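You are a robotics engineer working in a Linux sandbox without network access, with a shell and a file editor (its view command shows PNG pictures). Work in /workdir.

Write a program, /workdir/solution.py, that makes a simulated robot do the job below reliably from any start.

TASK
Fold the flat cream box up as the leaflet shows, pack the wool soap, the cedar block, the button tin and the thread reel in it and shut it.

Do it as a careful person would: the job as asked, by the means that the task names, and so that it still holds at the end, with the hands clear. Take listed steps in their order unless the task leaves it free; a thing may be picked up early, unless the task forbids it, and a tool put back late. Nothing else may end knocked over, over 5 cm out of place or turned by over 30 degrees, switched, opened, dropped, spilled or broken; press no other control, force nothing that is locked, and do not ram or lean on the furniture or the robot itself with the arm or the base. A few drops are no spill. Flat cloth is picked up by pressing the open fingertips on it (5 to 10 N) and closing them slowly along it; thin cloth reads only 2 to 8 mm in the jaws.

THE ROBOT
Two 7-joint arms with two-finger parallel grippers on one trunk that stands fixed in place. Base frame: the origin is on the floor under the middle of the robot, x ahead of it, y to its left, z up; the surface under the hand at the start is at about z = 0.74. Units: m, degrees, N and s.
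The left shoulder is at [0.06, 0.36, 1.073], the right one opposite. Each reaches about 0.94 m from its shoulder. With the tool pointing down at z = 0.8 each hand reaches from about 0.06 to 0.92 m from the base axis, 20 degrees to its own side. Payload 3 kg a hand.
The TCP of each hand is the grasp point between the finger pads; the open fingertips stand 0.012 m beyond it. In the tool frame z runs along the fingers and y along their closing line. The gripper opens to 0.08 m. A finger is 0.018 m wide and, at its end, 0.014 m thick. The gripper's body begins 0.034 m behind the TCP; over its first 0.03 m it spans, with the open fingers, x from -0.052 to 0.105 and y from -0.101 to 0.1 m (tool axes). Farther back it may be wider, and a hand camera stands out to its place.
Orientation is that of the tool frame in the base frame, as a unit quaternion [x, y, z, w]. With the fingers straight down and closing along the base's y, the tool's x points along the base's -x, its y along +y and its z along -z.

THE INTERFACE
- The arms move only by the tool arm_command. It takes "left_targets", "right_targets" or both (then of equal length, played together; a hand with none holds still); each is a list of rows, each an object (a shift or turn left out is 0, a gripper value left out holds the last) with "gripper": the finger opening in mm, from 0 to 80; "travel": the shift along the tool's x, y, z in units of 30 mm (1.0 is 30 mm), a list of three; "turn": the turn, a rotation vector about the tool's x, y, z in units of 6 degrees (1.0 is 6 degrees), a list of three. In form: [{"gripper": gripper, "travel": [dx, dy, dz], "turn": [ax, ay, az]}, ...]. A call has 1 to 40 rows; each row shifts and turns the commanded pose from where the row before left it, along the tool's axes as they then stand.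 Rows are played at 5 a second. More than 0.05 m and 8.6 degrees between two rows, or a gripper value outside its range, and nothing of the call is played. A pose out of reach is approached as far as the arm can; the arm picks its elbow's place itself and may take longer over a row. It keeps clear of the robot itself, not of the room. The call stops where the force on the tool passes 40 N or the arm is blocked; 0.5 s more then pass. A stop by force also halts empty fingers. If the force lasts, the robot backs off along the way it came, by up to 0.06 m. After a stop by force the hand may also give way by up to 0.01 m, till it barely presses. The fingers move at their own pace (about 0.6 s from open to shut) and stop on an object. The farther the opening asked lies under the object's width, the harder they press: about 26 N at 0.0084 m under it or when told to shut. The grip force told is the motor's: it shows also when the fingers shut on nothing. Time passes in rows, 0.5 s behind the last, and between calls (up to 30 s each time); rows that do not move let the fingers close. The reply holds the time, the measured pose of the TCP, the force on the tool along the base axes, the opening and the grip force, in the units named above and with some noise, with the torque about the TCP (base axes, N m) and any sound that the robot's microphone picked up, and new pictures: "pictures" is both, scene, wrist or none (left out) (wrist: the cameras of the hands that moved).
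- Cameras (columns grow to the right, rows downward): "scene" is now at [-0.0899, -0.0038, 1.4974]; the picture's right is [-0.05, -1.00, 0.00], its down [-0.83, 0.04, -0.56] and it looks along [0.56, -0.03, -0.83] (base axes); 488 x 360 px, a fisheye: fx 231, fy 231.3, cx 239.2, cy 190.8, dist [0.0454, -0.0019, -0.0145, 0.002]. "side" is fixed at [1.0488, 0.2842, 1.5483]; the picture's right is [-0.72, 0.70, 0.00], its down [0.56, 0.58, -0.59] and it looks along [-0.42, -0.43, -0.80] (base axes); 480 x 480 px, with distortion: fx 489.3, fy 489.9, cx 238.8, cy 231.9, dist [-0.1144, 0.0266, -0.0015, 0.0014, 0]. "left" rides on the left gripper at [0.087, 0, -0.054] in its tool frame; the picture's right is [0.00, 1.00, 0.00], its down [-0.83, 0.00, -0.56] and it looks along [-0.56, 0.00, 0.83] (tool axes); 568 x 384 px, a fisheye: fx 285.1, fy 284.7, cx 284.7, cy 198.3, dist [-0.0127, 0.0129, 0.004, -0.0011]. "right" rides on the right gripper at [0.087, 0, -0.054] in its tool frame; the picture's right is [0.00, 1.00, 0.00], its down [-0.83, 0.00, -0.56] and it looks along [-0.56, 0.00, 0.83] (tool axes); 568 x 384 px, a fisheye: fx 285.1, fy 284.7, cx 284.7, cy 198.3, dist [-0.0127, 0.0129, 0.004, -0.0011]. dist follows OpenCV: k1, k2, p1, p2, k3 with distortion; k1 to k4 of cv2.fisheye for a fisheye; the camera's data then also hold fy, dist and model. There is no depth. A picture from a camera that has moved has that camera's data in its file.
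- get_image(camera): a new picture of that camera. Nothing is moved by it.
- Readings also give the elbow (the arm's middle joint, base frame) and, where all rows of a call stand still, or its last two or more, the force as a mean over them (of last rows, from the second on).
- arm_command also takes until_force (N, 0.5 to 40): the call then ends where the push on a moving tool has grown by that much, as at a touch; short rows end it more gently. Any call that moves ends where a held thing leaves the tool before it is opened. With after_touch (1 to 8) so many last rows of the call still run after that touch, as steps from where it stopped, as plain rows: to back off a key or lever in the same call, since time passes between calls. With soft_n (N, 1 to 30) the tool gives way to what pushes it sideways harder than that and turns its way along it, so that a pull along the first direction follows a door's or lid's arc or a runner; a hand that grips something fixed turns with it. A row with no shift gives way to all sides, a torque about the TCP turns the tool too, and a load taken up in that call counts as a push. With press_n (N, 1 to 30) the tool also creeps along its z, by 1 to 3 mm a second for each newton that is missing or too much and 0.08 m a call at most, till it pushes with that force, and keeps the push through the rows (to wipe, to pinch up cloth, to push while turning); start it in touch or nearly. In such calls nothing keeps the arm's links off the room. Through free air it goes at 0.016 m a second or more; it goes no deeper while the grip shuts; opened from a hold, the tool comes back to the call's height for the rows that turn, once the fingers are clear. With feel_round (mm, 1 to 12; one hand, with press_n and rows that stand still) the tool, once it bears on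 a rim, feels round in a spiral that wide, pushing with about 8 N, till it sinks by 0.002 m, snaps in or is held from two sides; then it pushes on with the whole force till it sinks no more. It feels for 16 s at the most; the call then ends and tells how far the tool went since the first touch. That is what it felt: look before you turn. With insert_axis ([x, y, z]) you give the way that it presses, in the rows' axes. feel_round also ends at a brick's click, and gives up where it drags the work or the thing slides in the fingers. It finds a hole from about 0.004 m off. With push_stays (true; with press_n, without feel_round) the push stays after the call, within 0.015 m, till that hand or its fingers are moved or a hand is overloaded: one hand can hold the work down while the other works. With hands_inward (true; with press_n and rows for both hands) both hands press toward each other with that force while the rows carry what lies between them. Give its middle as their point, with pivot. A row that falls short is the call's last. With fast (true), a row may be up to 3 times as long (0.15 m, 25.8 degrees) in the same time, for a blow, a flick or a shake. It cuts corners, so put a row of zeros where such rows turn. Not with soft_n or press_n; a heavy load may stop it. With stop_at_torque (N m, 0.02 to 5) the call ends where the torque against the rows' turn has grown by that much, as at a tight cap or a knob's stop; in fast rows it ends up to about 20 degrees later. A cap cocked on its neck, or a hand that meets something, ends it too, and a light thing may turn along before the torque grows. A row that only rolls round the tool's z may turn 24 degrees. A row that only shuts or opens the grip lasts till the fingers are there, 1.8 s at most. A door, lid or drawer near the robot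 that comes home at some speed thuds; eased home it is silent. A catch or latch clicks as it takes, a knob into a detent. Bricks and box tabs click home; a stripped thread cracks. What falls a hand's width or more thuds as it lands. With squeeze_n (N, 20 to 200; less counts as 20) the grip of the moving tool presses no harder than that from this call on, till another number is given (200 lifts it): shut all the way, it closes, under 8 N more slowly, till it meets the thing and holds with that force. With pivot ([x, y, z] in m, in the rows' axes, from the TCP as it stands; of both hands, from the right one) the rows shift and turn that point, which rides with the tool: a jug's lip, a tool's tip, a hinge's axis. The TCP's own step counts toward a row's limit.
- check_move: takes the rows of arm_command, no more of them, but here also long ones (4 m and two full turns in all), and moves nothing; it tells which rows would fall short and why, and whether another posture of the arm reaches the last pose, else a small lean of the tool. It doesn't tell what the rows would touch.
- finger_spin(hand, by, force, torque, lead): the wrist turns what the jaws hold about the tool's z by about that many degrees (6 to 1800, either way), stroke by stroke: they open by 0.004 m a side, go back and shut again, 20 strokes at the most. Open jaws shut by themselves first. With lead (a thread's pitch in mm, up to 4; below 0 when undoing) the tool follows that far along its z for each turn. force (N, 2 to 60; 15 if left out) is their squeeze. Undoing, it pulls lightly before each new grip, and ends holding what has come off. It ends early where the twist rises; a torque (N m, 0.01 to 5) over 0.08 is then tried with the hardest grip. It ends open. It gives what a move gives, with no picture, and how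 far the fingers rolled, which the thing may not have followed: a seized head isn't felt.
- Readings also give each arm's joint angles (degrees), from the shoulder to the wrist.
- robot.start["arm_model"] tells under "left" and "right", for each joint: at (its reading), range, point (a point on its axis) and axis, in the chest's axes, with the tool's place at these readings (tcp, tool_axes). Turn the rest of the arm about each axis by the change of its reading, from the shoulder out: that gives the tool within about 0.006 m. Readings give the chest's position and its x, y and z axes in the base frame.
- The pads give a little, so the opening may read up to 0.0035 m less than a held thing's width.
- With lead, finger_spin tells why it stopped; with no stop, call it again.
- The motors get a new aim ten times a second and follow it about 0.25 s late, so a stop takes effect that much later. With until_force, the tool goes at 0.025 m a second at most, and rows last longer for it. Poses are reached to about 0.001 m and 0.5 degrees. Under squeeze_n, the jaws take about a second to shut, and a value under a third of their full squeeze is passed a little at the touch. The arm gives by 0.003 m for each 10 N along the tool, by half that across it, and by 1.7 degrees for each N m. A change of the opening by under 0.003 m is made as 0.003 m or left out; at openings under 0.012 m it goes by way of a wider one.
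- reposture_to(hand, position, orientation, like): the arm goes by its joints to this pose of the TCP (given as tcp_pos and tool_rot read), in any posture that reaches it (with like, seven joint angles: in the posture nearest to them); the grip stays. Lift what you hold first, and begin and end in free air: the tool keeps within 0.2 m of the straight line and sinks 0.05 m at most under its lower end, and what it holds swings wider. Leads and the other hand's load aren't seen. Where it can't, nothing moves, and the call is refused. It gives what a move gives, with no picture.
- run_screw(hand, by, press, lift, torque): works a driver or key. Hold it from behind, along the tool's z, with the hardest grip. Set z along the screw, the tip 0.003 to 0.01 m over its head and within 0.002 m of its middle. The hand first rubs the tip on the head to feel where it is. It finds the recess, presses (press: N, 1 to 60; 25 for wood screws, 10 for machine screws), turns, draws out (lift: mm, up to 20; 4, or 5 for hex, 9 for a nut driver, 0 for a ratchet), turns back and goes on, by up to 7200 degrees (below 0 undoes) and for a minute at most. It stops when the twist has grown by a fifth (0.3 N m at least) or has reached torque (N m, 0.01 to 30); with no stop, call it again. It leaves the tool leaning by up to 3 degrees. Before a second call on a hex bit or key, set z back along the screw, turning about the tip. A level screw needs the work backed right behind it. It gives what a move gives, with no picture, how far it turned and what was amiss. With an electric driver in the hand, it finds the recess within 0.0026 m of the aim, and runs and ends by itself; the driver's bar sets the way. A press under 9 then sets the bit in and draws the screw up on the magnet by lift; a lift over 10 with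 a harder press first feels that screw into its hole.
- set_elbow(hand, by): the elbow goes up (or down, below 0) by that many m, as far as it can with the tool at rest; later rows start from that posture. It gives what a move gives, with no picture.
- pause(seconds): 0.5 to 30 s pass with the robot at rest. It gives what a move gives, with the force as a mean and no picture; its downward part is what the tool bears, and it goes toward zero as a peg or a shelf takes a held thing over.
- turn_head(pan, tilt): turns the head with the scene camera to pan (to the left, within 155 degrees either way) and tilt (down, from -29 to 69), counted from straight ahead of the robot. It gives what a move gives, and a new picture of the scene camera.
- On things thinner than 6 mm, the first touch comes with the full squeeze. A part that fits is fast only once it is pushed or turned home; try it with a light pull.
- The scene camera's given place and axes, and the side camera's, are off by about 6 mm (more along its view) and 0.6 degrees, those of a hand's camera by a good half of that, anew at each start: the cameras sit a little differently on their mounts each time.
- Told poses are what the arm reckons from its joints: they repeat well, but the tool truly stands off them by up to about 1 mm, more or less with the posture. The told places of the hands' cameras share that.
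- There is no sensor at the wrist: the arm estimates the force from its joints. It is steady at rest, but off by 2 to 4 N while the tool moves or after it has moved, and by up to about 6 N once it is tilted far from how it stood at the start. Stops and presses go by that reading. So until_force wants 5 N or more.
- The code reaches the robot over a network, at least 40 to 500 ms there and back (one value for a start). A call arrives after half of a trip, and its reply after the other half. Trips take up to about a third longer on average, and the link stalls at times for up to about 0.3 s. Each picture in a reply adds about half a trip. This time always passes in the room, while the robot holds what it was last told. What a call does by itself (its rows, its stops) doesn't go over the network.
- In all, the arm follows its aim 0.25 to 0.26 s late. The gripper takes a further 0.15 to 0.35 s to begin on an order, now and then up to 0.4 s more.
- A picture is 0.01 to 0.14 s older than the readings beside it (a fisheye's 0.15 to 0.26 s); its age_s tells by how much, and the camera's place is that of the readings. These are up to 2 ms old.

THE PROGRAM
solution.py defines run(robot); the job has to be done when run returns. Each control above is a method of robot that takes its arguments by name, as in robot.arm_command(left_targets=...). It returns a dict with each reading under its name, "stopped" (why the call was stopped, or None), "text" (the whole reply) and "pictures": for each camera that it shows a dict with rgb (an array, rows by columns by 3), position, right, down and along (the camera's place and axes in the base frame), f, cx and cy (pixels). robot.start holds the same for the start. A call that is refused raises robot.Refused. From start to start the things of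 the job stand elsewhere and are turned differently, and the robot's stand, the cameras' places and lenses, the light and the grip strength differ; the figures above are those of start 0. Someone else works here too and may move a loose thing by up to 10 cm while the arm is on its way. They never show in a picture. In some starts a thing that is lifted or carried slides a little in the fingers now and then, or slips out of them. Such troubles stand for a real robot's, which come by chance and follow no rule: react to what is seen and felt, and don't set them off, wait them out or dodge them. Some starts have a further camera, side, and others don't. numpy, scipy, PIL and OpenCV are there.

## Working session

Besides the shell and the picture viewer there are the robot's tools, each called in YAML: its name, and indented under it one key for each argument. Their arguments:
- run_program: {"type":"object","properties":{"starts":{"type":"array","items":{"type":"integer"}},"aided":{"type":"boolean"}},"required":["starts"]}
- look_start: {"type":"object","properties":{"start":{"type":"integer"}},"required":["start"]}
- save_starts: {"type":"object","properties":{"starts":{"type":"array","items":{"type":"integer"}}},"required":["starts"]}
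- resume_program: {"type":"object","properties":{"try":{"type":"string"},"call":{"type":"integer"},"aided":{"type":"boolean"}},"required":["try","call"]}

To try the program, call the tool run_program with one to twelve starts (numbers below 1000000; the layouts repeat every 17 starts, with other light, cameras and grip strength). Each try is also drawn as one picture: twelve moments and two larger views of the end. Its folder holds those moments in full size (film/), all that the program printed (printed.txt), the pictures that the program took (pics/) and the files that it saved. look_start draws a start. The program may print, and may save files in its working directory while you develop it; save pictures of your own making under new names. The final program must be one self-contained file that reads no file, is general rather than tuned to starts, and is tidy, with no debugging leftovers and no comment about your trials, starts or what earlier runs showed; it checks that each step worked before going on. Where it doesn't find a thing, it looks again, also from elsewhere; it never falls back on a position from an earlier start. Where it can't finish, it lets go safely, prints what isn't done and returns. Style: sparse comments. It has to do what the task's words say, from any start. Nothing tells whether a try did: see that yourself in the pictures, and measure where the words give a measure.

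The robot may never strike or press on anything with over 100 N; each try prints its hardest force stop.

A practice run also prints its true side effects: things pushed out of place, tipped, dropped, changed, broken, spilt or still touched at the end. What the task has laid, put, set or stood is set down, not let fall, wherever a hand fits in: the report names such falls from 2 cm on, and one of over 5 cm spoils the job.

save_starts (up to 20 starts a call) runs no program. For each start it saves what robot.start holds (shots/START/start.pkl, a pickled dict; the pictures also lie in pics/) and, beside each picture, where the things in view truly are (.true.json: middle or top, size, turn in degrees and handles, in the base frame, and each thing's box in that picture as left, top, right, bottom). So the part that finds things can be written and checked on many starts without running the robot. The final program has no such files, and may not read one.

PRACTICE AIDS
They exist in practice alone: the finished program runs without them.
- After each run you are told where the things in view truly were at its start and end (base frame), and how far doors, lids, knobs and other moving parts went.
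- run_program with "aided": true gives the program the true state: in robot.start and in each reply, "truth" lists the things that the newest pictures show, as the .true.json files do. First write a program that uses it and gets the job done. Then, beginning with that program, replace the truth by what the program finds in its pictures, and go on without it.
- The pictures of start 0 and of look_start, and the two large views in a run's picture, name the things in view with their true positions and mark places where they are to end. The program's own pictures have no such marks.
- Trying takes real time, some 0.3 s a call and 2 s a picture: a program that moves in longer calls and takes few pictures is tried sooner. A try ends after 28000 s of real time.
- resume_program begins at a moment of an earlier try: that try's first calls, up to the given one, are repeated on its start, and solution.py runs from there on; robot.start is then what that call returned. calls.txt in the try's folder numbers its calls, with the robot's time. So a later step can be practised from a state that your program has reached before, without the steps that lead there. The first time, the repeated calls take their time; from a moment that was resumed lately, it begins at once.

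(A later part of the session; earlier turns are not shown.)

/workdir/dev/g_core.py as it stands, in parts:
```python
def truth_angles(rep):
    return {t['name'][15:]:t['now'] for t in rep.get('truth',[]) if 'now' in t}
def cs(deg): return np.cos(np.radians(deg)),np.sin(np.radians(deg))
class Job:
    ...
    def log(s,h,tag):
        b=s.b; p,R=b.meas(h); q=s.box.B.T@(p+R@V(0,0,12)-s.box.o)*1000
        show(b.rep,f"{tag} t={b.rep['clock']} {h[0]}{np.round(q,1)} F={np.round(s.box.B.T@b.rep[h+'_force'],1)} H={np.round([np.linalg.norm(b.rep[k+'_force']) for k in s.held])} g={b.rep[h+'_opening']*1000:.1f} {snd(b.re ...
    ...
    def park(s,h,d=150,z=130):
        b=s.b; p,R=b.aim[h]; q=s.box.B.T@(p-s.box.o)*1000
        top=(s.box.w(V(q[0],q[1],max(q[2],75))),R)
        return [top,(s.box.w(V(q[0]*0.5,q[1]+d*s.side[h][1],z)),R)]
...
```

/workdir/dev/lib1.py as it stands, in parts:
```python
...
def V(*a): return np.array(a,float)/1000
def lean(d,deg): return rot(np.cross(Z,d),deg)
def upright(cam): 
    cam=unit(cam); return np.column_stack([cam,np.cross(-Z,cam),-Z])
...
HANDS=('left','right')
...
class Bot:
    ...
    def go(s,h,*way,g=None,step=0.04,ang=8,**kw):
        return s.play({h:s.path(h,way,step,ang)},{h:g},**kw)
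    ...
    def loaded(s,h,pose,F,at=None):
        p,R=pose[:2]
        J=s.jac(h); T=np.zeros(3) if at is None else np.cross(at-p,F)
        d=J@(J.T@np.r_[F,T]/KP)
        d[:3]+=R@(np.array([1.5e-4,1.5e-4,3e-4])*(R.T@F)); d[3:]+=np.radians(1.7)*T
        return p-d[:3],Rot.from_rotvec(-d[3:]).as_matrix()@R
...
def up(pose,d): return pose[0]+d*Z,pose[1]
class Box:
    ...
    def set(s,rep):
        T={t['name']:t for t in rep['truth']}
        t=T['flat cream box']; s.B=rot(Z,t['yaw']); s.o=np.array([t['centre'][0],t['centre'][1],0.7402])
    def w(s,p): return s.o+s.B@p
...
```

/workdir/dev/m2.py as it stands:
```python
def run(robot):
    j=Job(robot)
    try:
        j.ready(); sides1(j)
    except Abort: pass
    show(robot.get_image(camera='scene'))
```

```bash
cd /workdir; dev/lg
```

```text
pressed ff=0.0 t=9.8 r[85.2  0.1  1.6] F=[ 3.2  0.8 21. ] g=68.6  | 0.594, -0.021 -175.0
squeezed ff=7.8 t=11.2 r[85.   0.   1.6] F=[ 3.1  0.8 20.9] g=67.9  | 0.594, -0.021 -175.0
lift ff=0.1 t=14.8 r[82.5  0.2 11. ] F=[ 2.1  0.  19.2] g=64.0  | 0.594, -0.021 -175.0
rest ff=0.0 t=17.0 r[91.  -0.1  3.3] F=[-0.2  1.3  0.9] g=80.1  | 0.594, -0.021 -175.0
closed ff=0.1 t=18.3 r[86.3 -0.5  1.8] F=[ 4.1 -0.2  7. ] g=68.9  | 0.594, -0.02 -175.0
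again ff=7.2 t=20.0 r[85.6 -0.6  1.5] F=[ 5.1  1.1 20.6] g=68.3  | 0.594, -0.02 -175.0
up 6 ff=7.7 t=20.8 r[85.6 -0.6  3.4] F=[ 4.6 -1.4 20.7] g=67.9  | 0.594, -0.02 -175.0, Rside=5.1
up 14 ff=5.9 t=21.8 r[85.2 -0.6  5.7] F=[ 3.9 -0.3 21.6] g=67.5  | 0.594, -0.02 -175.0, Rside=11.2
up 22 ff=8.4 t=23.1 r[84.5 -0.7  8.2] F=[ 3.6 -0.1 18.1] g=66.8  | 0.594, -0.02 -175.0, Rside=18.2
up 30 ff=6.2 t=23.9 r[83.6 -0.5 10.8] F=[ 3.9 -1.4 19.9] g=66.1  | 0.594, -0.02 -175.0, Rside=25.4
up 38 ff=0.0 t=25.2 r[80.5 -0.5 13.4] F=[ 0.7 -2.5 18.7] g=60.2  | 0.594, -0.02 -175.0, Rside=6.5
up 46 ff=0.0 t=26.1 r[79.  -0.7 15.6] F=[ 2.5 -1.7 20. ] g=59.5  | 0.594, -0.02 -175.0, Rside=6.5
up 54 ff=0.0 t=27.4 r[76.8 -0.6 17.6] F=[-1.  -0.5 19.8] g=54.9  | 0.593, -0.02 -175.0, Rside=6.5
up 62 ff=0.2 t=28.2 r[76.5 -0.7 17.5] F=[ 1.3 -0.5 20.4] g=54.6  | 0.593, -0.02 -175.0, Rside=6.5
up 70 ff=0.0 t=29.8 r[75.  -0.8 16.6] F=[ 3.1 -0.6 20.2] g=50.8  | 0.593, -0.02 -175.0, Rside=6.5
up 78 ff=0.0 t=30.6 r[74.6 -0.7 15.8] F=[ 6.1  0.4 23.4] g=49.7  | 0.593, -0.02 -175.0, Rside=6.5
on 44.3 22.9 ff=0.0 t=31.9 r[71.1 -0.7 14.3] F=[ 4.5 -0.3 23. ] g=40.6  | 0.592, -0.021 -175.0, Rside=6.5
on 39.7 24.1 ff=0.1 t=33.2 r[68.6 -0.6 14.1] F=[ 3.1 -0.2 20.8] g=35.7  | 0.592, -0.021 -175.0, Rside=6.5
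on 34.8 24.7 ff=0.1 t=34.5 r[66.1 -0.4 13.3] F=[ 5.3  0.2 20.6] g=30.4  | 0.592, -0.021 -175.0, Rside=6.5
on 27.7 27.2 ff=0.1 t=35.9 r[63.1 -0.4 12.8] F=[ 4.8 -0.5 20.9] g=23.1  | 0.592, -0.021 -175.0, Rside=6.5
on 23.4 27.3 ff=0.0 t=36.7 r[62.6 -0.5 12.4] F=[ 9.2  0.4 23.7] g=22.0  | 0.592, -0.021 -175.0, Rside=6.5
on 19.2 25.8 ff=0.1 t=38.0 r[59.4 -0.4 10.3] F=[ 5.5 -0.1 20.7] g=15.0  | 0.592, -0.021 -175.0, Rside=6.5
on 15.4 22.1 ff=0.0 t=38.9 r[59.4 -0.7  8.9] F=[ 8.4 -0.6 23. ] g=14.3  | 0.592, -0.021 -175.0, Rside=6.5
over ff=0.0 t=49.5 r[59.  -0.6  8.8] F=[ 7.4 -1.1 23.3] g=14.3  | 0.592, -0.021 -174.0, Rside=6.5
done ff=0.1 t=52.9 r[81.8 -0.  59.5] F=[0.1 0.7 0.9] g=61.9  | 0.596, -0.022 -175.0, Rside=6.5
pressed ff=0.1 t=59.6 r[-86.   -0.2   1.7] F=[-4.5 -0.3 19. ] g=69.6  | 0.596, -0.021 -175.0, Rside=6.5
squeezed ff=13.0 t=61.0 r[-85.8  -0.2   1.7] F=[-6.7 -0.2 18.1] g=68.9  | 0.596, -0.021 -175.0, Rside=6.5
lift ff=6.3 t=64.6 r[-83.6  -0.4  11.1] F=[-3.   1.1 19.8] g=66.5  | 0.596, -0.021 -175.0, Lside=27.1, Rside=6.5
rest ff=0.1 t=66.0 r[-90.3  -0.6   4.7] F=[-1.1 -1.7 -0.4] g=79.4  | 0.595, -0.022 -174.0, Lside=8.0, Rside=6.5
closed ff=0.1 t=67.5 r[-86.1  -0.4   1.8] F=[-3.1 -2.   4.7] g=68.3  | 0.595, -0.021 -174.0, Lside=8.0, Rside=6.5
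again ff=7.4 t=69.6 r[-85.2   0.    1.6] F=[-1.1  1.1 18.9] g=67.5  | 0.594, -0.021 -174.0, Lside=8.4, Rside=6.5
up 14 ff=6.5 t=70.4 r[-84.9  -0.3   3.8] F=[-0.5  2.7 20.5] g=67.2  | 0.594, -0.021 -174.0, Lside=14.1, Rside=6.5
up 22 ff=8.0 t=71.8 r[-84.6  -0.3   6.2] F=[-2.6  0.7 18.3] g=66.5  | 0.594, -0.021 -174.0, Lside=19.8, Rside=6.5
up 30 ff=6.0 t=72.6 r[-84.   -0.2   8.1] F=[-2.3  0.9 19.6] g=65.8  | 0.594, -0.021 -174.0, Lside=26.0, Rside=6.5
up 38 ff=9.0 t=73.9 r[-82.6  -0.1  11.4] F=[-1.3  2.  17.3] g=64.0  | 0.594, -0.021 -174.0, Lside=34.4, Rside=6.5
up 46 ff=10.1 t=75.2 r[-81.1  -0.3  14.1] F=[ 0.4  2.3 19.3] g=62.3  | 0.594, -0.021 -174.0, Lside=42.8, Rside=6.5
up 54 ff=5.5 t=76.0 r[-79.3  -0.3  16.5] F=[-1.2  2.  18.8] g=60.2  | 0.594, -0.021 -174.0, Lside=50.2, Rside=6.5
up 62 ff=8.8 t=77.4 r[-77.9  -0.3  17.5] F=[-1.4  3.1 20.4] g=58.8  | 0.594, -0.021 -174.0, Lside=54.4, Rside=6.5
up 70 ff=10.1 t=78.7 r[-77.4  -0.3  18.9] F=[-4.1  1.2 20.6] g=56.7  | 0.594, -0.021 -174.0, Lside=58.0, Rside=6.5
up 78 ff=0.1 t=80.3 r[-74.    0.1  15.6] F=[-2.2  1.  20.1] g=47.3  | 0.577, -0.026 -172.0, Lside=28.3, Rside=6.5
on 44.3 22.9 ff=0.1 t=81.7 r[-71.6   0.1  14.8] F=[-1.6 -0.3 19.8] g=40.9  | 0.577, -0.026 -172.0, Lside=28.3, Rside=6.5
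on 39.7 24.1 ff=0.1 t=83.0 r[-69.3   0.4  14.6] F=[-4.2  0.5 19.5] g=35.7  | 0.578, -0.026 -172.0, Lside=28.3, Rside=6.5
on 34.8 24.7 ff=0.0 t=84.3 r[-67.1  -0.1  13.6] F=[-4.   0.2 19. ] g=30.4  | 0.578, -0.026 -172.0, Lside=28.3, Rside=6.5
on 27.7 27.2 ff=0.0 t=85.6 r[-62.7   0.3  13.2] F=[-2.7  1.1 18.5] g=23.8  | 0.577, -0.026 -172.0, Lside=28.3, Rside=6.5
on 23.4 27.3 ff=0.1 t=87.0 r[-61.2   0.1  12.1] F=[-2.7  1.9 18.4] g=18.9  | 0.578, -0.026 -172.0, Lside=28.3, Rside=6.5
on 19.2 25.8 ff=0.1 t=88.4 r[-60.1  -0.1  11. ] F=[-4.6  1.4 18.5] g=15.0  | 0.578, -0.026 -172.0, Lside=28.3, Rside=6.5
on 15.4 22.1 ff=0.0 t=89.2 r[-60.2  -0.1   9.4] F=[-7.  -0.2 19.4] g=15.0  | 0.578, -0.026 -172.0, Lside=28.3, Rside=6.5
over ff=0.0 t=99.8 r[-59.7  -0.2   9.5] F=[-5.8  0.2 19.3] g=15.0  | 0.577, -0.026 -172.0, Lside=28.3, Rside=6.5
done ff=0.0 t=103.5 r[-81.9  -0.4  59.5] F=[-0.7  0.5  1. ] g=61.9  | 0.573, -0.026 -172.0, Lside=28.3, Rside=6.5
 | 0.573, -0.026 -172.0, Lside=28.3
```

```bash
cd /workdir/dev; cat > g_one.py <<'EOF'
def wall_point(th,r):
    c,n=cs(th); return np.array([-r*c-1.5*n,1.5+r*n-1.5*c])
def stroke(s,h,cam,hinge,out,L,t0,top,dwell=10,N=23,U=33):
    b,box=s.b,s.box
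    R0=upright(cam); sg=-np.sign(R0[:,1]@out)
    shift=3 if t0<12 else 0
    def pose(g,phi,N=N,z=3,gc=None,side=0):
        k=12*(phi>0); pin=hinge-out*(U+k+shift)/1000+Z*(z-0.5-0.06*max(phi,0)*(N>10))/1000
        P=box.pose(pin,lean(-out,phi)@R0,V(0,sg*(g/2+k),12))
        return (b.loaded(h,P,N*Z+side*(box.B@out),box.w(pin)) if N else P)+(g if gc is None else gc,)
    def solve(th,r,m=0):
        D=wall_point(th,r)-(U+12,3); d=np.hypot(*D)
        return np.sqrt(d*d-m*m)-12,np.degrees(np.arctan2(D[1],-D[0])-np.arcsin(m/d))
    def L_(t): s.log(h,'%s ff=%.1f'%(t,b.rep[h+'_finger_force']))
    force=lambda:b.rep[h+'_finger_force']
    m=np.clip(wall_point(t0,L)[1]-0.3,0,15)
    def at(th):
        g,phi=solve(th,L,m)
        return (g,phi) if th<90+phi else solve(th,L-m)
    g,phi=at(t0); phi=max(phi,-2.3)
    P=pose(80,phi,0)
    if np.linalg.norm(P[0]-b.aim[h][0])>0.03: b.go(h,up(P,0.08),up(P,0.012),g=80)
    b.go(h,pose(80,phi,4),step=0.005)
    b.go(h,pose(g,phi,4))
    b.go(h,pose(g,phi),step=0.004); L_('pressed')
    if m<2.5:
        gc=b.rep[h+'_opening']*1000-5.5; b.go(h,pose(g,phi,gc=gc,side=3)); L_('squeezed')
        b.go(h,*[pose(*at(th),gc=gc,side=3) for th in np.arange(2,29,2)]); L_('lift')
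        g,phi=at(28)
    else:
        gc=g; th=t0
        while th<top and at(th+6)[1]<(27 if m>12 else 22):
            sq=np.interp(th-phi,[15,35,60],[4.2,3.5,1.8])
            th=min(top,th+(6 if th<60 else 10)); g,phi=at(th)
            if gc-(g-sq)>1.8 or th==top: gc=min(gc-3,g-sq) if th<top else g-sq
            b.go(h,pose(g,phi,gc=gc)); L_('up %d'%th)
            if force()<1: break
        if th==top: b.rep=b.r.pause(seconds=dwell); L_('over')
        for th in np.arange(th-12,max(th*0.7,th-40)-6,-12): g,phi=at(th); b.go(h,pose(g,phi,N*0.7))
    b.go(h,pose(g+4,phi,N*0.6)); b.go(h,pose(g+4,phi,3))
    b.go(h,pose(80,min(phi,12),2),pose(80,0,0,8),pictures='wrist'); L_('rest')
    box.set(b.rep)
def onehand(s,h,cam,hinge,out,L,name,top):
    t0=0
    for k in range(6):
        stroke(s,h,cam,hinge,out,L,t0,top)
        t0=truth_angles(s.b.rep)[name]
        if t0>0.5*top: break
    s.b.go(h,up(s.b.aim[h],0.06))
def sides1(s,top=150):
    h=HANDS[int(s.box.o[1]<0)]
    for sx in (1,-1):
        onehand(s,h,s.side[h],V(81.3*sx,0,0),sx*X,38.2,('right' if sx>0 else 'left')+' side',top)
    s.b.go(h,*s.park(h))
EOF
cat lib1.py g_core.py g_front.py g_one.py m2.py > ../solution.py
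```

```text
(no output)
```

run_program:
  starts: [0]
  aided: true

```text
start 0: the program ran to its end; ended at 190 s after 152 calls; force stops 0; side effects: none; picture: runs/049_start0/film.png
truly, at the start (base frame, m): flat cream box middle [0.593, -0.021, 0.741], turned -175.0 degrees; wool soap middle [0.826, 0.025, 0.749], turned -48.0 degrees; flat cream box inside top [0.593, -0.022, 0.743], turned -175.0 degrees; cedar block middle [0.783, -0.215, 0.749], turned -140.0 degrees; button tin middle [0.395, -0.03, 0.749], turned 49.0 degrees; thread reel middle [0.446, -0.148, 0.75], turned 32.0 degrees; flat cream box right lid wing middle [0.518, -0.198, 0.741], turned to 0.0 degrees (shut 90.0, open 0.0); flat cream box lid flap middle [0.615, -0.264, 0.741], turned to 0.0 degrees (shut 90.0, open 0.0); box leaflet middle [0.661, -0.431, 0.873], turned -180.0 degrees; flat cream box lid middle [0.608, -0.187, 0.741], turned to -0.0 degrees (shut 90.0, open 0.0); flat cream box right back ear middle [0.501, -0.115, 0.741], turned to 0.0 degrees (shut 90.0, open 0.0); flat cream box back wall middle [0.601, -0.107, 0.741], turned to -0.0 degrees (shut 90.0, open 0.0); flat cream box inner wall middle [0.581, 0.11, 0.741], turned to 0.0 degrees (shut 90.0, open 0.0); flat cream box left lid wing middle [0.7, -0.182, 0.741], turned to 0.0 degrees (shut 90.0, open 0.0); flat cream box right side middle [0.492, -0.03, 0.741], turned to 0.0 degrees (shut 90.0, open 0.0); flat cream box wall top middle [0.583, 0.088, 0.741], turned to -0.0 degrees (shut 90.0, open 0.0)
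truly, at the end (base frame, m): flat cream box middle [0.558, -0.028, 0.742], turned -170.0 degrees; wool soap middle [0.826, 0.025, 0.749], turned -48.0 degrees; flat cream box inside top [0.558, -0.03, 0.743], turned -170.0 degrees; cedar block middle [0.783, -0.215, 0.749], turned -140.0 degrees; button tin middle [0.395, -0.03, 0.749], turned 49.0 degrees; thread reel middle [0.446, -0.148, 0.75], turned 32.0 degrees; flat cream box left lid wing middle [0.678, -0.179, 0.742], turned to 0.0 degrees (shut 90.0, open 0.0); flat cream box lid middle [0.588, -0.193, 0.742], turned to -0.0 degrees (shut 90.0, open 0.0); flat cream box left back ear middle [0.67, -0.095, 0.751], turned to 0.0 degrees (shut 90.0, open 0.0); flat cream box back wall middle [0.573, -0.113, 0.742], turned to -0.0 degrees (shut 90.0, open 0.0); flat cream box lid flap middle [0.601, -0.268, 0.741], turned to 0.0 degrees (shut 90.0, open 0.0); flat cream box right lid wing middle [0.498, -0.211, 0.742], turned to 0.0 degrees (shut 90.0, open 0.0); flat cream box right back ear middle [0.479, -0.129, 0.754], turned to 0.0 degrees (shut 90.0, open 0.0); flat cream box inner wall middle [0.534, 0.102, 0.742], turned to -0.0 degrees (shut 90.0, open 0.0); flat cream box left side middle [0.655, -0.01, 0.751], turned to 29.5 degrees (shut 90.0, open 0.0); flat cream box wall top middle [0.538, 0.079, 0.742], turned to -0.0 degrees (shut 90.0, open 0.0)
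truly, parts that move: flat cream box right lid wing turns from 90 (shut) to 0 (open) degrees: 0 at the start, 0 to 0 on the way, 0 at the end; flat cream box lid flap turns from 90 (shut) to 0 (open) degrees: 0 at the start, 0 to 0 on the way, 0 at the end; flat cream box lid turns from 90 (shut) to 0 (open) degrees: -0 at the start, -0.1 to -0 on the way, -0 at the end; flat cream box right back ear turns from 90 (shut) to 0 (open) degrees: 0 at the start, 0 to 0 on the way, 0 at the end; flat cream box back wall turns from 90 (shut) to 0 (open) degrees: -0 at the start, -0 to -0 on the way, -0 at the end; flat cream box inner wall turns from 90 (shut) to 0 (open) degrees: 0 at the start, 0 to 0 on the way, -0 at the end; flat cream box left lid wing turns from 90 (shut) to 0 (open) degrees: 0 at the start, 0 to 0 on the way, 0 at the end; flat cream box right side turns from 90 (shut) to 0 (open) degrees: 0 at the start, 0 to 85.3 on the way, 41.8 at the end
```

```bash
cd /workdir; dev/lg
```

```text
pressed ff=0.6 t=9.0 r[81.1 -0.6  1.6] F=[ 3.3  2.  22.3] g=71.1  | 0.596, -0.021 -175.0
squeezed ff=13.6 t=10.3 r[80.9 -0.7  1.6] F=[ 5.3  2.  23.5] g=70.7  | 0.596, -0.02 -175.0
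lift ff=8.5 t=13.7 r[79.2 -0.7 10. ] F=[ 7.   0.2 21. ] g=68.9  | 0.597, -0.02 -175.0, Rside=23.8
rest ff=0.0 t=17.1 r[84.8  0.   7.1] F=[-0.2  0.4 -0.2] g=79.8  | 0.598, -0.021 -175.0, Rside=6.0
pressed ff=0.1 t=20.7 r[81.2 -0.6  1.6] F=[ 5.   1.8 21.6] g=70.3  | 0.601, -0.02 -175.0, Rside=6.0
up 12 ff=7.5 t=22.3 r[81.  -0.5  3.5] F=[ 5.5 -0.2 22.5] g=69.6  | 0.601, -0.02 -175.0, Rside=11.3
up 18 ff=6.6 t=23.1 r[80.6 -0.7  5.3] F=[ 5.2 -1.  20.4] g=69.6  | 0.601, -0.02 -175.0, Rside=15.8
up 24 ff=5.9 t=23.9 r[80.  -0.6  6.9] F=[ 4.9 -1.5 19.7] g=68.9  | 0.602, -0.02 -175.0, Rside=20.6
up 30 ff=10.8 t=25.3 r[79.5 -0.8  9.3] F=[ 5.8 -1.7 21.1] g=68.3  | 0.602, -0.02 -175.0, Rside=25.9
up 36 ff=8.6 t=26.1 r[78.7 -0.6 10.9] F=[ 3.9 -1.5 20.3] g=67.2  | 0.602, -0.02 -175.0, Rside=31.7
up 42 ff=5.7 t=26.9 r[77.3 -0.6 12.9] F=[ 4.  -0.3 21.4] g=66.1  | 0.602, -0.02 -175.0, Rside=37.4
up 48 ff=10.6 t=28.2 r[76.1 -0.6 15.1] F=[ 4.7  1.8 24.3] g=64.0  | 0.602, -0.02 -175.0, Rside=44.3
up 54 ff=6.3 t=29.1 r[74.4 -0.6 17.1] F=[ 5.5  0.5 23.9] g=62.3  | 0.602, -0.02 -175.0, Rside=50.8
rest ff=0.0 t=33.7 r[84.4  0.5  7.6] F=[ 0.7 -0.7  1.8] g=80.1  | 0.604, -0.02 -175.0, Rside=21.9
pressed ff=0.0 t=37.4 r[82.4 -0.   1.6] F=[ 4.5  1.2 21.2] g=68.3  | 0.606, -0.02 -175.0, Rside=21.9
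up 27 ff=7.2 t=38.7 r[81.6 -0.   3.4] F=[ 2.5  1.  22.4] g=66.5  | 0.606, -0.02 -175.0, Rside=26.8
up 33 ff=4.1 t=39.5 r[80.9 -0.1  5. ] F=[ 3.7  0.8 22.3] g=65.8  | 0.606, -0.02 -175.0, Rside=31.7
up 39 ff=10.8 t=40.9 r[80.2  0.2  6.6] F=[ 2.6 -0.3 21.2] g=64.8  | 0.606, -0.02 -175.0, Rside=37.1
up 45 ff=7.7 t=41.7 r[79.4  0.   8.4] F=[ 5.3  3.3 22. ] g=63.3  | 0.606, -0.02 -175.0, Rside=42.2
up 51 ff=10.0 t=43.0 r[78.  -0.  10.5] F=[ 2.8  3.6 23.2] g=61.2  | 0.606, -0.02 -175.0, Rside=48.9
up 57 ff=7.2 t=43.8 r[77.  -0.1 11.7] F=[ 4.2  3.3 24.5] g=59.8  | 0.606, -0.02 -175.0, Rside=54.0
up 63 ff=7.5 t=45.1 r[75.5 -0.2 13.3] F=[ 4.4 -0.8 24.9] g=57.7  | 0.606, -0.02 -175.0, Rside=60.0
up 73 ff=1.7 t=46.5 r[72.1 -0.  14.7] F=[ 3.7 -0.5 23.5] g=51.4  | 0.606, -0.02 -175.0, Rside=74.3
up 83 ff=0.0 t=47.8 r[68.9 -0.3 15.5] F=[ 3.   1.7 23. ] g=46.2  | 0.606, -0.02 -175.0, Rside=85.3
rest ff=0.1 t=53.8 r[87.7  0.7  7.5] F=[-1.2 -0.4  0.8] g=79.8  | 0.609, -0.019 -175.0, Rside=42.5
pressed ff=0.0 t=57.4 r[79.6 -0.3  6.9] F=[ 3.3  1.3 22.2] g=63.0  | 0.613, -0.017 -175.0, Rside=42.4
up 48 ff=5.3 t=58.8 r[78.7 -0.5  8.7] F=[ 2.7  0.4 22. ] g=60.9  | 0.612, -0.017 -175.0, Rside=43.9
up 54 ff=1.8 t=59.6 r[77.5 -0.5 10.3] F=[ 2.2  0.4 22.6] g=59.8  | 0.612, -0.017 -175.0, Rside=48.8
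up 60 ff=2.3 t=60.9 r[75.8 -0.5 11.4] F=[ 1.8 -0.2 22.4] g=56.7  | 0.612, -0.017 -175.0, Rside=57.3
up 70 ff=1.1 t=62.2 r[73.1 -0.4 13.3] F=[ 2.9  0.8 19.5] g=51.8  | 0.612, -0.017 -175.0, Rside=69.2
up 80 ff=0.1 t=63.5 r[70.3 -0.5 14.8] F=[ 1.6  1.7 22.2] g=47.9  | 0.612, -0.017 -175.0, Rside=78.8
rest ff=0.1 t=69.6 r[88.3  0.4  7.2] F=[-1.5 -2.3  4. ] g=80.1  | 0.616, -0.017 -175.0, Rside=42.5
pressed ff=0.0 t=73.4 r[79.3  0.1  6.7] F=[ 2.1  1.8 21.8] g=63.7  | 0.622, -0.015 -176.0, Rside=42.5
up 48 ff=3.0 t=74.7 r[78.1  0.2  8.4] F=[-1.4  0.9 17.6] g=60.2  | 0.621, -0.016 -176.0, Rside=43.2
up 54 ff=0.1 t=75.5 r[77.2  0.2 10.1] F=[ 2.1  0.6 18.8] g=58.8  | 0.621, -0.016 -176.0, Rside=48.7
rest ff=0.1 t=80.6 r[87.9  0.8  6.9] F=[-1.5 -1.   0.4] g=79.8  | 0.623, -0.016 -176.0, Rside=42.5
pressed ff=0.1 t=84.3 r[78.9  0.8  6.7] F=[ 5.1  2.9 22.6] g=63.3  | 0.629, -0.015 -176.0, Rside=42.5
up 48 ff=0.6 t=85.6 r[77.8  0.5  8. ] F=[-0.7  3.3 18.5] g=59.8  | 0.628, -0.015 -176.0, Rside=42.9
rest ff=0.0 t=90.6 r[87.6  0.4  7.3] F=[-1.6 -1.1  0.8] g=80.1  | 0.63, -0.014 -176.0, Rside=42.0
pressed ff=1.0 t=97.5 r[-81.9   0.5   1.8] F=[ 1.3  2.3 18.3] g=71.4  | 0.627, -0.015 -176.0, Rside=42.0
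squeezed ff=12.2 t=98.8 r[-81.6   0.4   1.7] F=[-1.5  1.4 18.4] g=70.7  | 0.627, -0.015 -176.0, Rside=42.0
lift ff=7.6 t=102.2 r[-79.7   0.1  10.5] F=[-4.7  0.7 19.2] g=68.9  | 0.627, -0.015 -176.0, Lside=25.6, Rside=42.0
rest ff=0.1 t=105.6 r[-85.8   0.4   7.6] F=[1.  0.3 1.3] g=79.8  | 0.625, -0.015 -176.0, Lside=6.9, Rside=41.9
pressed ff=0.0 t=109.3 r[-81.2   0.8   1.8] F=[ 0.5  1.1 20.9] g=70.7  | 0.621, -0.016 -175.0, Lside=7.0, Rside=41.9
up 12 ff=10.1 t=110.8 r[-81.1   0.6   3.9] F=[ 1.9  0.9 20.9] g=70.0  | 0.621, -0.016 -175.0, Lside=7.2, Rside=41.9
up 18 ff=9.3 t=111.6 r[-80.9   0.4   5.8] F=[-1.9  2.3 18.5] g=69.6  | 0.621, -0.016 -175.0, Lside=12.3, Rside=41.9
up 24 ff=8.5 t=112.4 r[-80.5   0.5   7.3] F=[-1.7  1.9 17.9] g=69.3  | 0.621, -0.016 -175.0, Lside=16.8, Rside=41.9
up 30 ff=13.7 t=113.7 r[-80.    0.6   9.4] F=[-3.3  2.1 17.2] g=68.3  | 0.621, -0.016 -175.0, Lside=22.8, Rside=41.9
up 36 ff=11.5 t=114.5 r[-79.    0.4  11.3] F=[-1.7 -0.3 16.7] g=67.5  | 0.621, -0.016 -175.0, Lside=27.8, Rside=41.9
up 42 ff=8.3 t=115.4 r[-78.    0.6  13.7] F=[-3.2 -0.5 17.5] g=66.5  | 0.621, -0.016 -175.0, Lside=34.3, Rside=41.9
up 48 ff=10.4 t=116.7 r[-76.9   0.6  15.9] F=[-1.3  0.2 20.5] g=64.4  | 0.621, -0.016 -175.0, Lside=40.5, Rside=41.9
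up 54 ff=7.2 t=117.5 r[-75.7   0.7  17.2] F=[-3.8  1.1 20.2] g=63.3  | 0.621, -0.016 -175.0, Lside=44.9, Rside=41.9
rest ff=0.1 t=122.6 r[-85.3   0.7   7.4] F=[-0.4 -0.4 -0.1] g=80.1  | 0.618, -0.016 -175.0, Lside=18.1, Rside=41.9
pressed ff=0.9 t=126.2 r[-83.7   0.7   1.8] F=[-0.6  1.1 19.1] g=70.0  | 0.617, -0.016 -175.0, Lside=18.1, Rside=41.9
up 24 ff=10.8 t=127.6 r[-83.1   0.7   3.7] F=[ 0.5 -0.5 19.2] g=68.6  | 0.617, -0.015 -175.0, Lside=22.5, Rside=41.9
up 30 ff=8.8 t=128.4 r[-82.7   0.7   5.5] F=[ 0.7 -2.  17.2] g=67.9  | 0.617, -0.015 -175.0, Lside=27.3, Rside=41.9
up 36 ff=11.2 t=129.7 r[-82.3   0.6   7.4] F=[ 0.6  0.4 18. ] g=66.1  | 0.617, -0.015 -175.0, Lside=32.8, Rside=41.9
up 42 ff=9.0 t=130.5 r[-81.6   0.5   9.4] F=[-1.5 -2.3 16.1] g=65.1  | 0.617, -0.015 -175.0, Lside=38.7, Rside=41.9
up 48 ff=0.0 t=132.2 r[-80.6   1.   10.2] F=[-1.6 -0.6 18.6] g=57.7  | 0.605, -0.018 -174.0, Lside=18.3, Rside=41.9
rest ff=0.0 t=137.1 r[-88.7   0.6   7.6] F=[-1.3 -0.2  1. ] g=80.1  | 0.603, -0.018 -174.0, Lside=18.3, Rside=41.9
pressed ff=0.9 t=141.2 r[-83.5   0.3   1.6] F=[-0.9 -0.  18.5] g=69.6  | 0.599, -0.019 -174.0, Lside=18.3, Rside=41.9
up 24 ff=3.3 t=142.5 r[-82.    0.3   3.7] F=[ 3.6 -1.1 20.2] g=66.1  | 0.599, -0.019 -174.0, Lside=20.6, Rside=41.9
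up 30 ff=1.9 t=143.3 r[-81.7   0.3   5.1] F=[ 0.  -0.9 18.3] g=65.5  | 0.599, -0.019 -174.0, Lside=24.1, Rside=41.9
up 36 ff=8.1 t=144.6 r[-81.1   0.3   7. ] F=[ 1.8 -0.1 17.2] g=64.8  | 0.599, -0.019 -174.0, Lside=28.0, Rside=41.9
up 42 ff=5.2 t=145.4 r[-80.6   0.4   9. ] F=[ 0.1 -2.9 17.8] g=64.0  | 0.599, -0.019 -174.0, Lside=33.5, Rside=41.9
up 48 ff=9.4 t=146.7 r[-79.5   0.4  10.8] F=[ 2.  -1.4 20.4] g=62.6  | 0.599, -0.019 -174.0, Lside=38.7, Rside=41.9
up 54 ff=7.2 t=147.6 r[-78.5   0.4  12.3] F=[ 1.9 -0.9 19.1] g=61.6  | 0.599, -0.019 -174.0, Lside=43.6, Rside=41.9
up 60 ff=10.4 t=148.9 r[-77.4   0.5  14.2] F=[ 1.2 -0.3 21.1] g=59.5  | 0.599, -0.019 -174.0, Lside=49.7, Rside=41.9
up 70 ff=0.0 t=150.4 r[-74.7   1.1  14.9] F=[-2.2  1.6 19.7] g=50.8  | 0.588, -0.021 -173.0, Lside=26.6, Rside=41.8
rest ff=0.1 t=156.3 r[-87.3   1.    7.4] F=[-0.3 -2.6 -1. ] g=79.8  | 0.584, -0.022 -172.0, Lside=26.6, Rside=41.8
pressed ff=0.0 t=160.6 r[-83.1   0.5   2.8] F=[-1.5 -0.2 17.3] g=67.5  | 0.581, -0.023 -172.0, Lside=26.6, Rside=41.8
up 32 ff=5.5 t=161.9 r[-81.7   0.6   4.5] F=[-1.5  0.  18.1] g=64.8  | 0.581, -0.023 -172.0, Lside=26.8, Rside=41.8
up 38 ff=3.5 t=162.7 r[-81.4   0.7   6.3] F=[-3.9 -1.7 16.4] g=64.0  | 0.581, -0.023 -172.0, Lside=31.5, Rside=41.8
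up 44 ff=7.6 t=164.1 r[-80.6   0.7   8. ] F=[-1.  -1.1 17.1] g=62.6  | 0.581, -0.023 -172.0, Lside=36.5, Rside=41.8
up 50 ff=4.4 t=164.9 r[-79.6   0.7   9.7] F=[-3.  -0.1 17.2] g=61.6  | 0.581, -0.023 -172.0, Lside=42.2, Rside=41.8
up 56 ff=7.0 t=166.2 r[-78.4   0.7  11.6] F=[-1.5  1.  18. ] g=59.5  | 0.581, -0.023 -172.0, Lside=48.4, Rside=41.8
up 62 ff=9.7 t=167.6 r[-77.2   0.5  13.2] F=[-3.   0.4 19. ] g=57.4  | 0.581, -0.023 -172.0, Lside=54.0, Rside=41.8
up 72 ff=7.7 t=168.9 r[-75.5   0.4  15. ] F=[-2.9  1.  19.7] g=54.2  | 0.581, -0.023 -172.0, Lside=62.1, Rside=41.8
up 82 ff=0.0 t=170.2 r[-72.4   0.5  15.2] F=[-3.7 -0.6 14.4] g=45.5  | 0.567, -0.026 -171.0, Lside=49.1, Rside=41.8
rest ff=0.0 t=176.2 r[-88.4   1.    6.6] F=[ 0.3 -1.7  1.7] g=79.8  | 0.563, -0.027 -170.0, Lside=32.0, Rside=41.8
pressed ff=0.1 t=180.4 r[-82.1   0.8   4.3] F=[-0.7  2.9 21.1] g=66.5  | 0.558, -0.028 -170.0, Lside=32.0, Rside=41.8
up 38 ff=0.8 t=181.8 r[-80.    0.7   5.5] F=[ 0.3  2.5 19.7] g=61.9  | 0.558, -0.028 -170.0, Lside=33.8, Rside=41.8
rest ff=0.1 t=186.4 r[-87.8   0.7   7.8] F=[-1.5  0.3  0. ] g=80.1  | 0.558, -0.028 -170.0, Lside=29.5, Rside=41.8
 | 0.558, -0.028 -170.0, Lside=29.5
```

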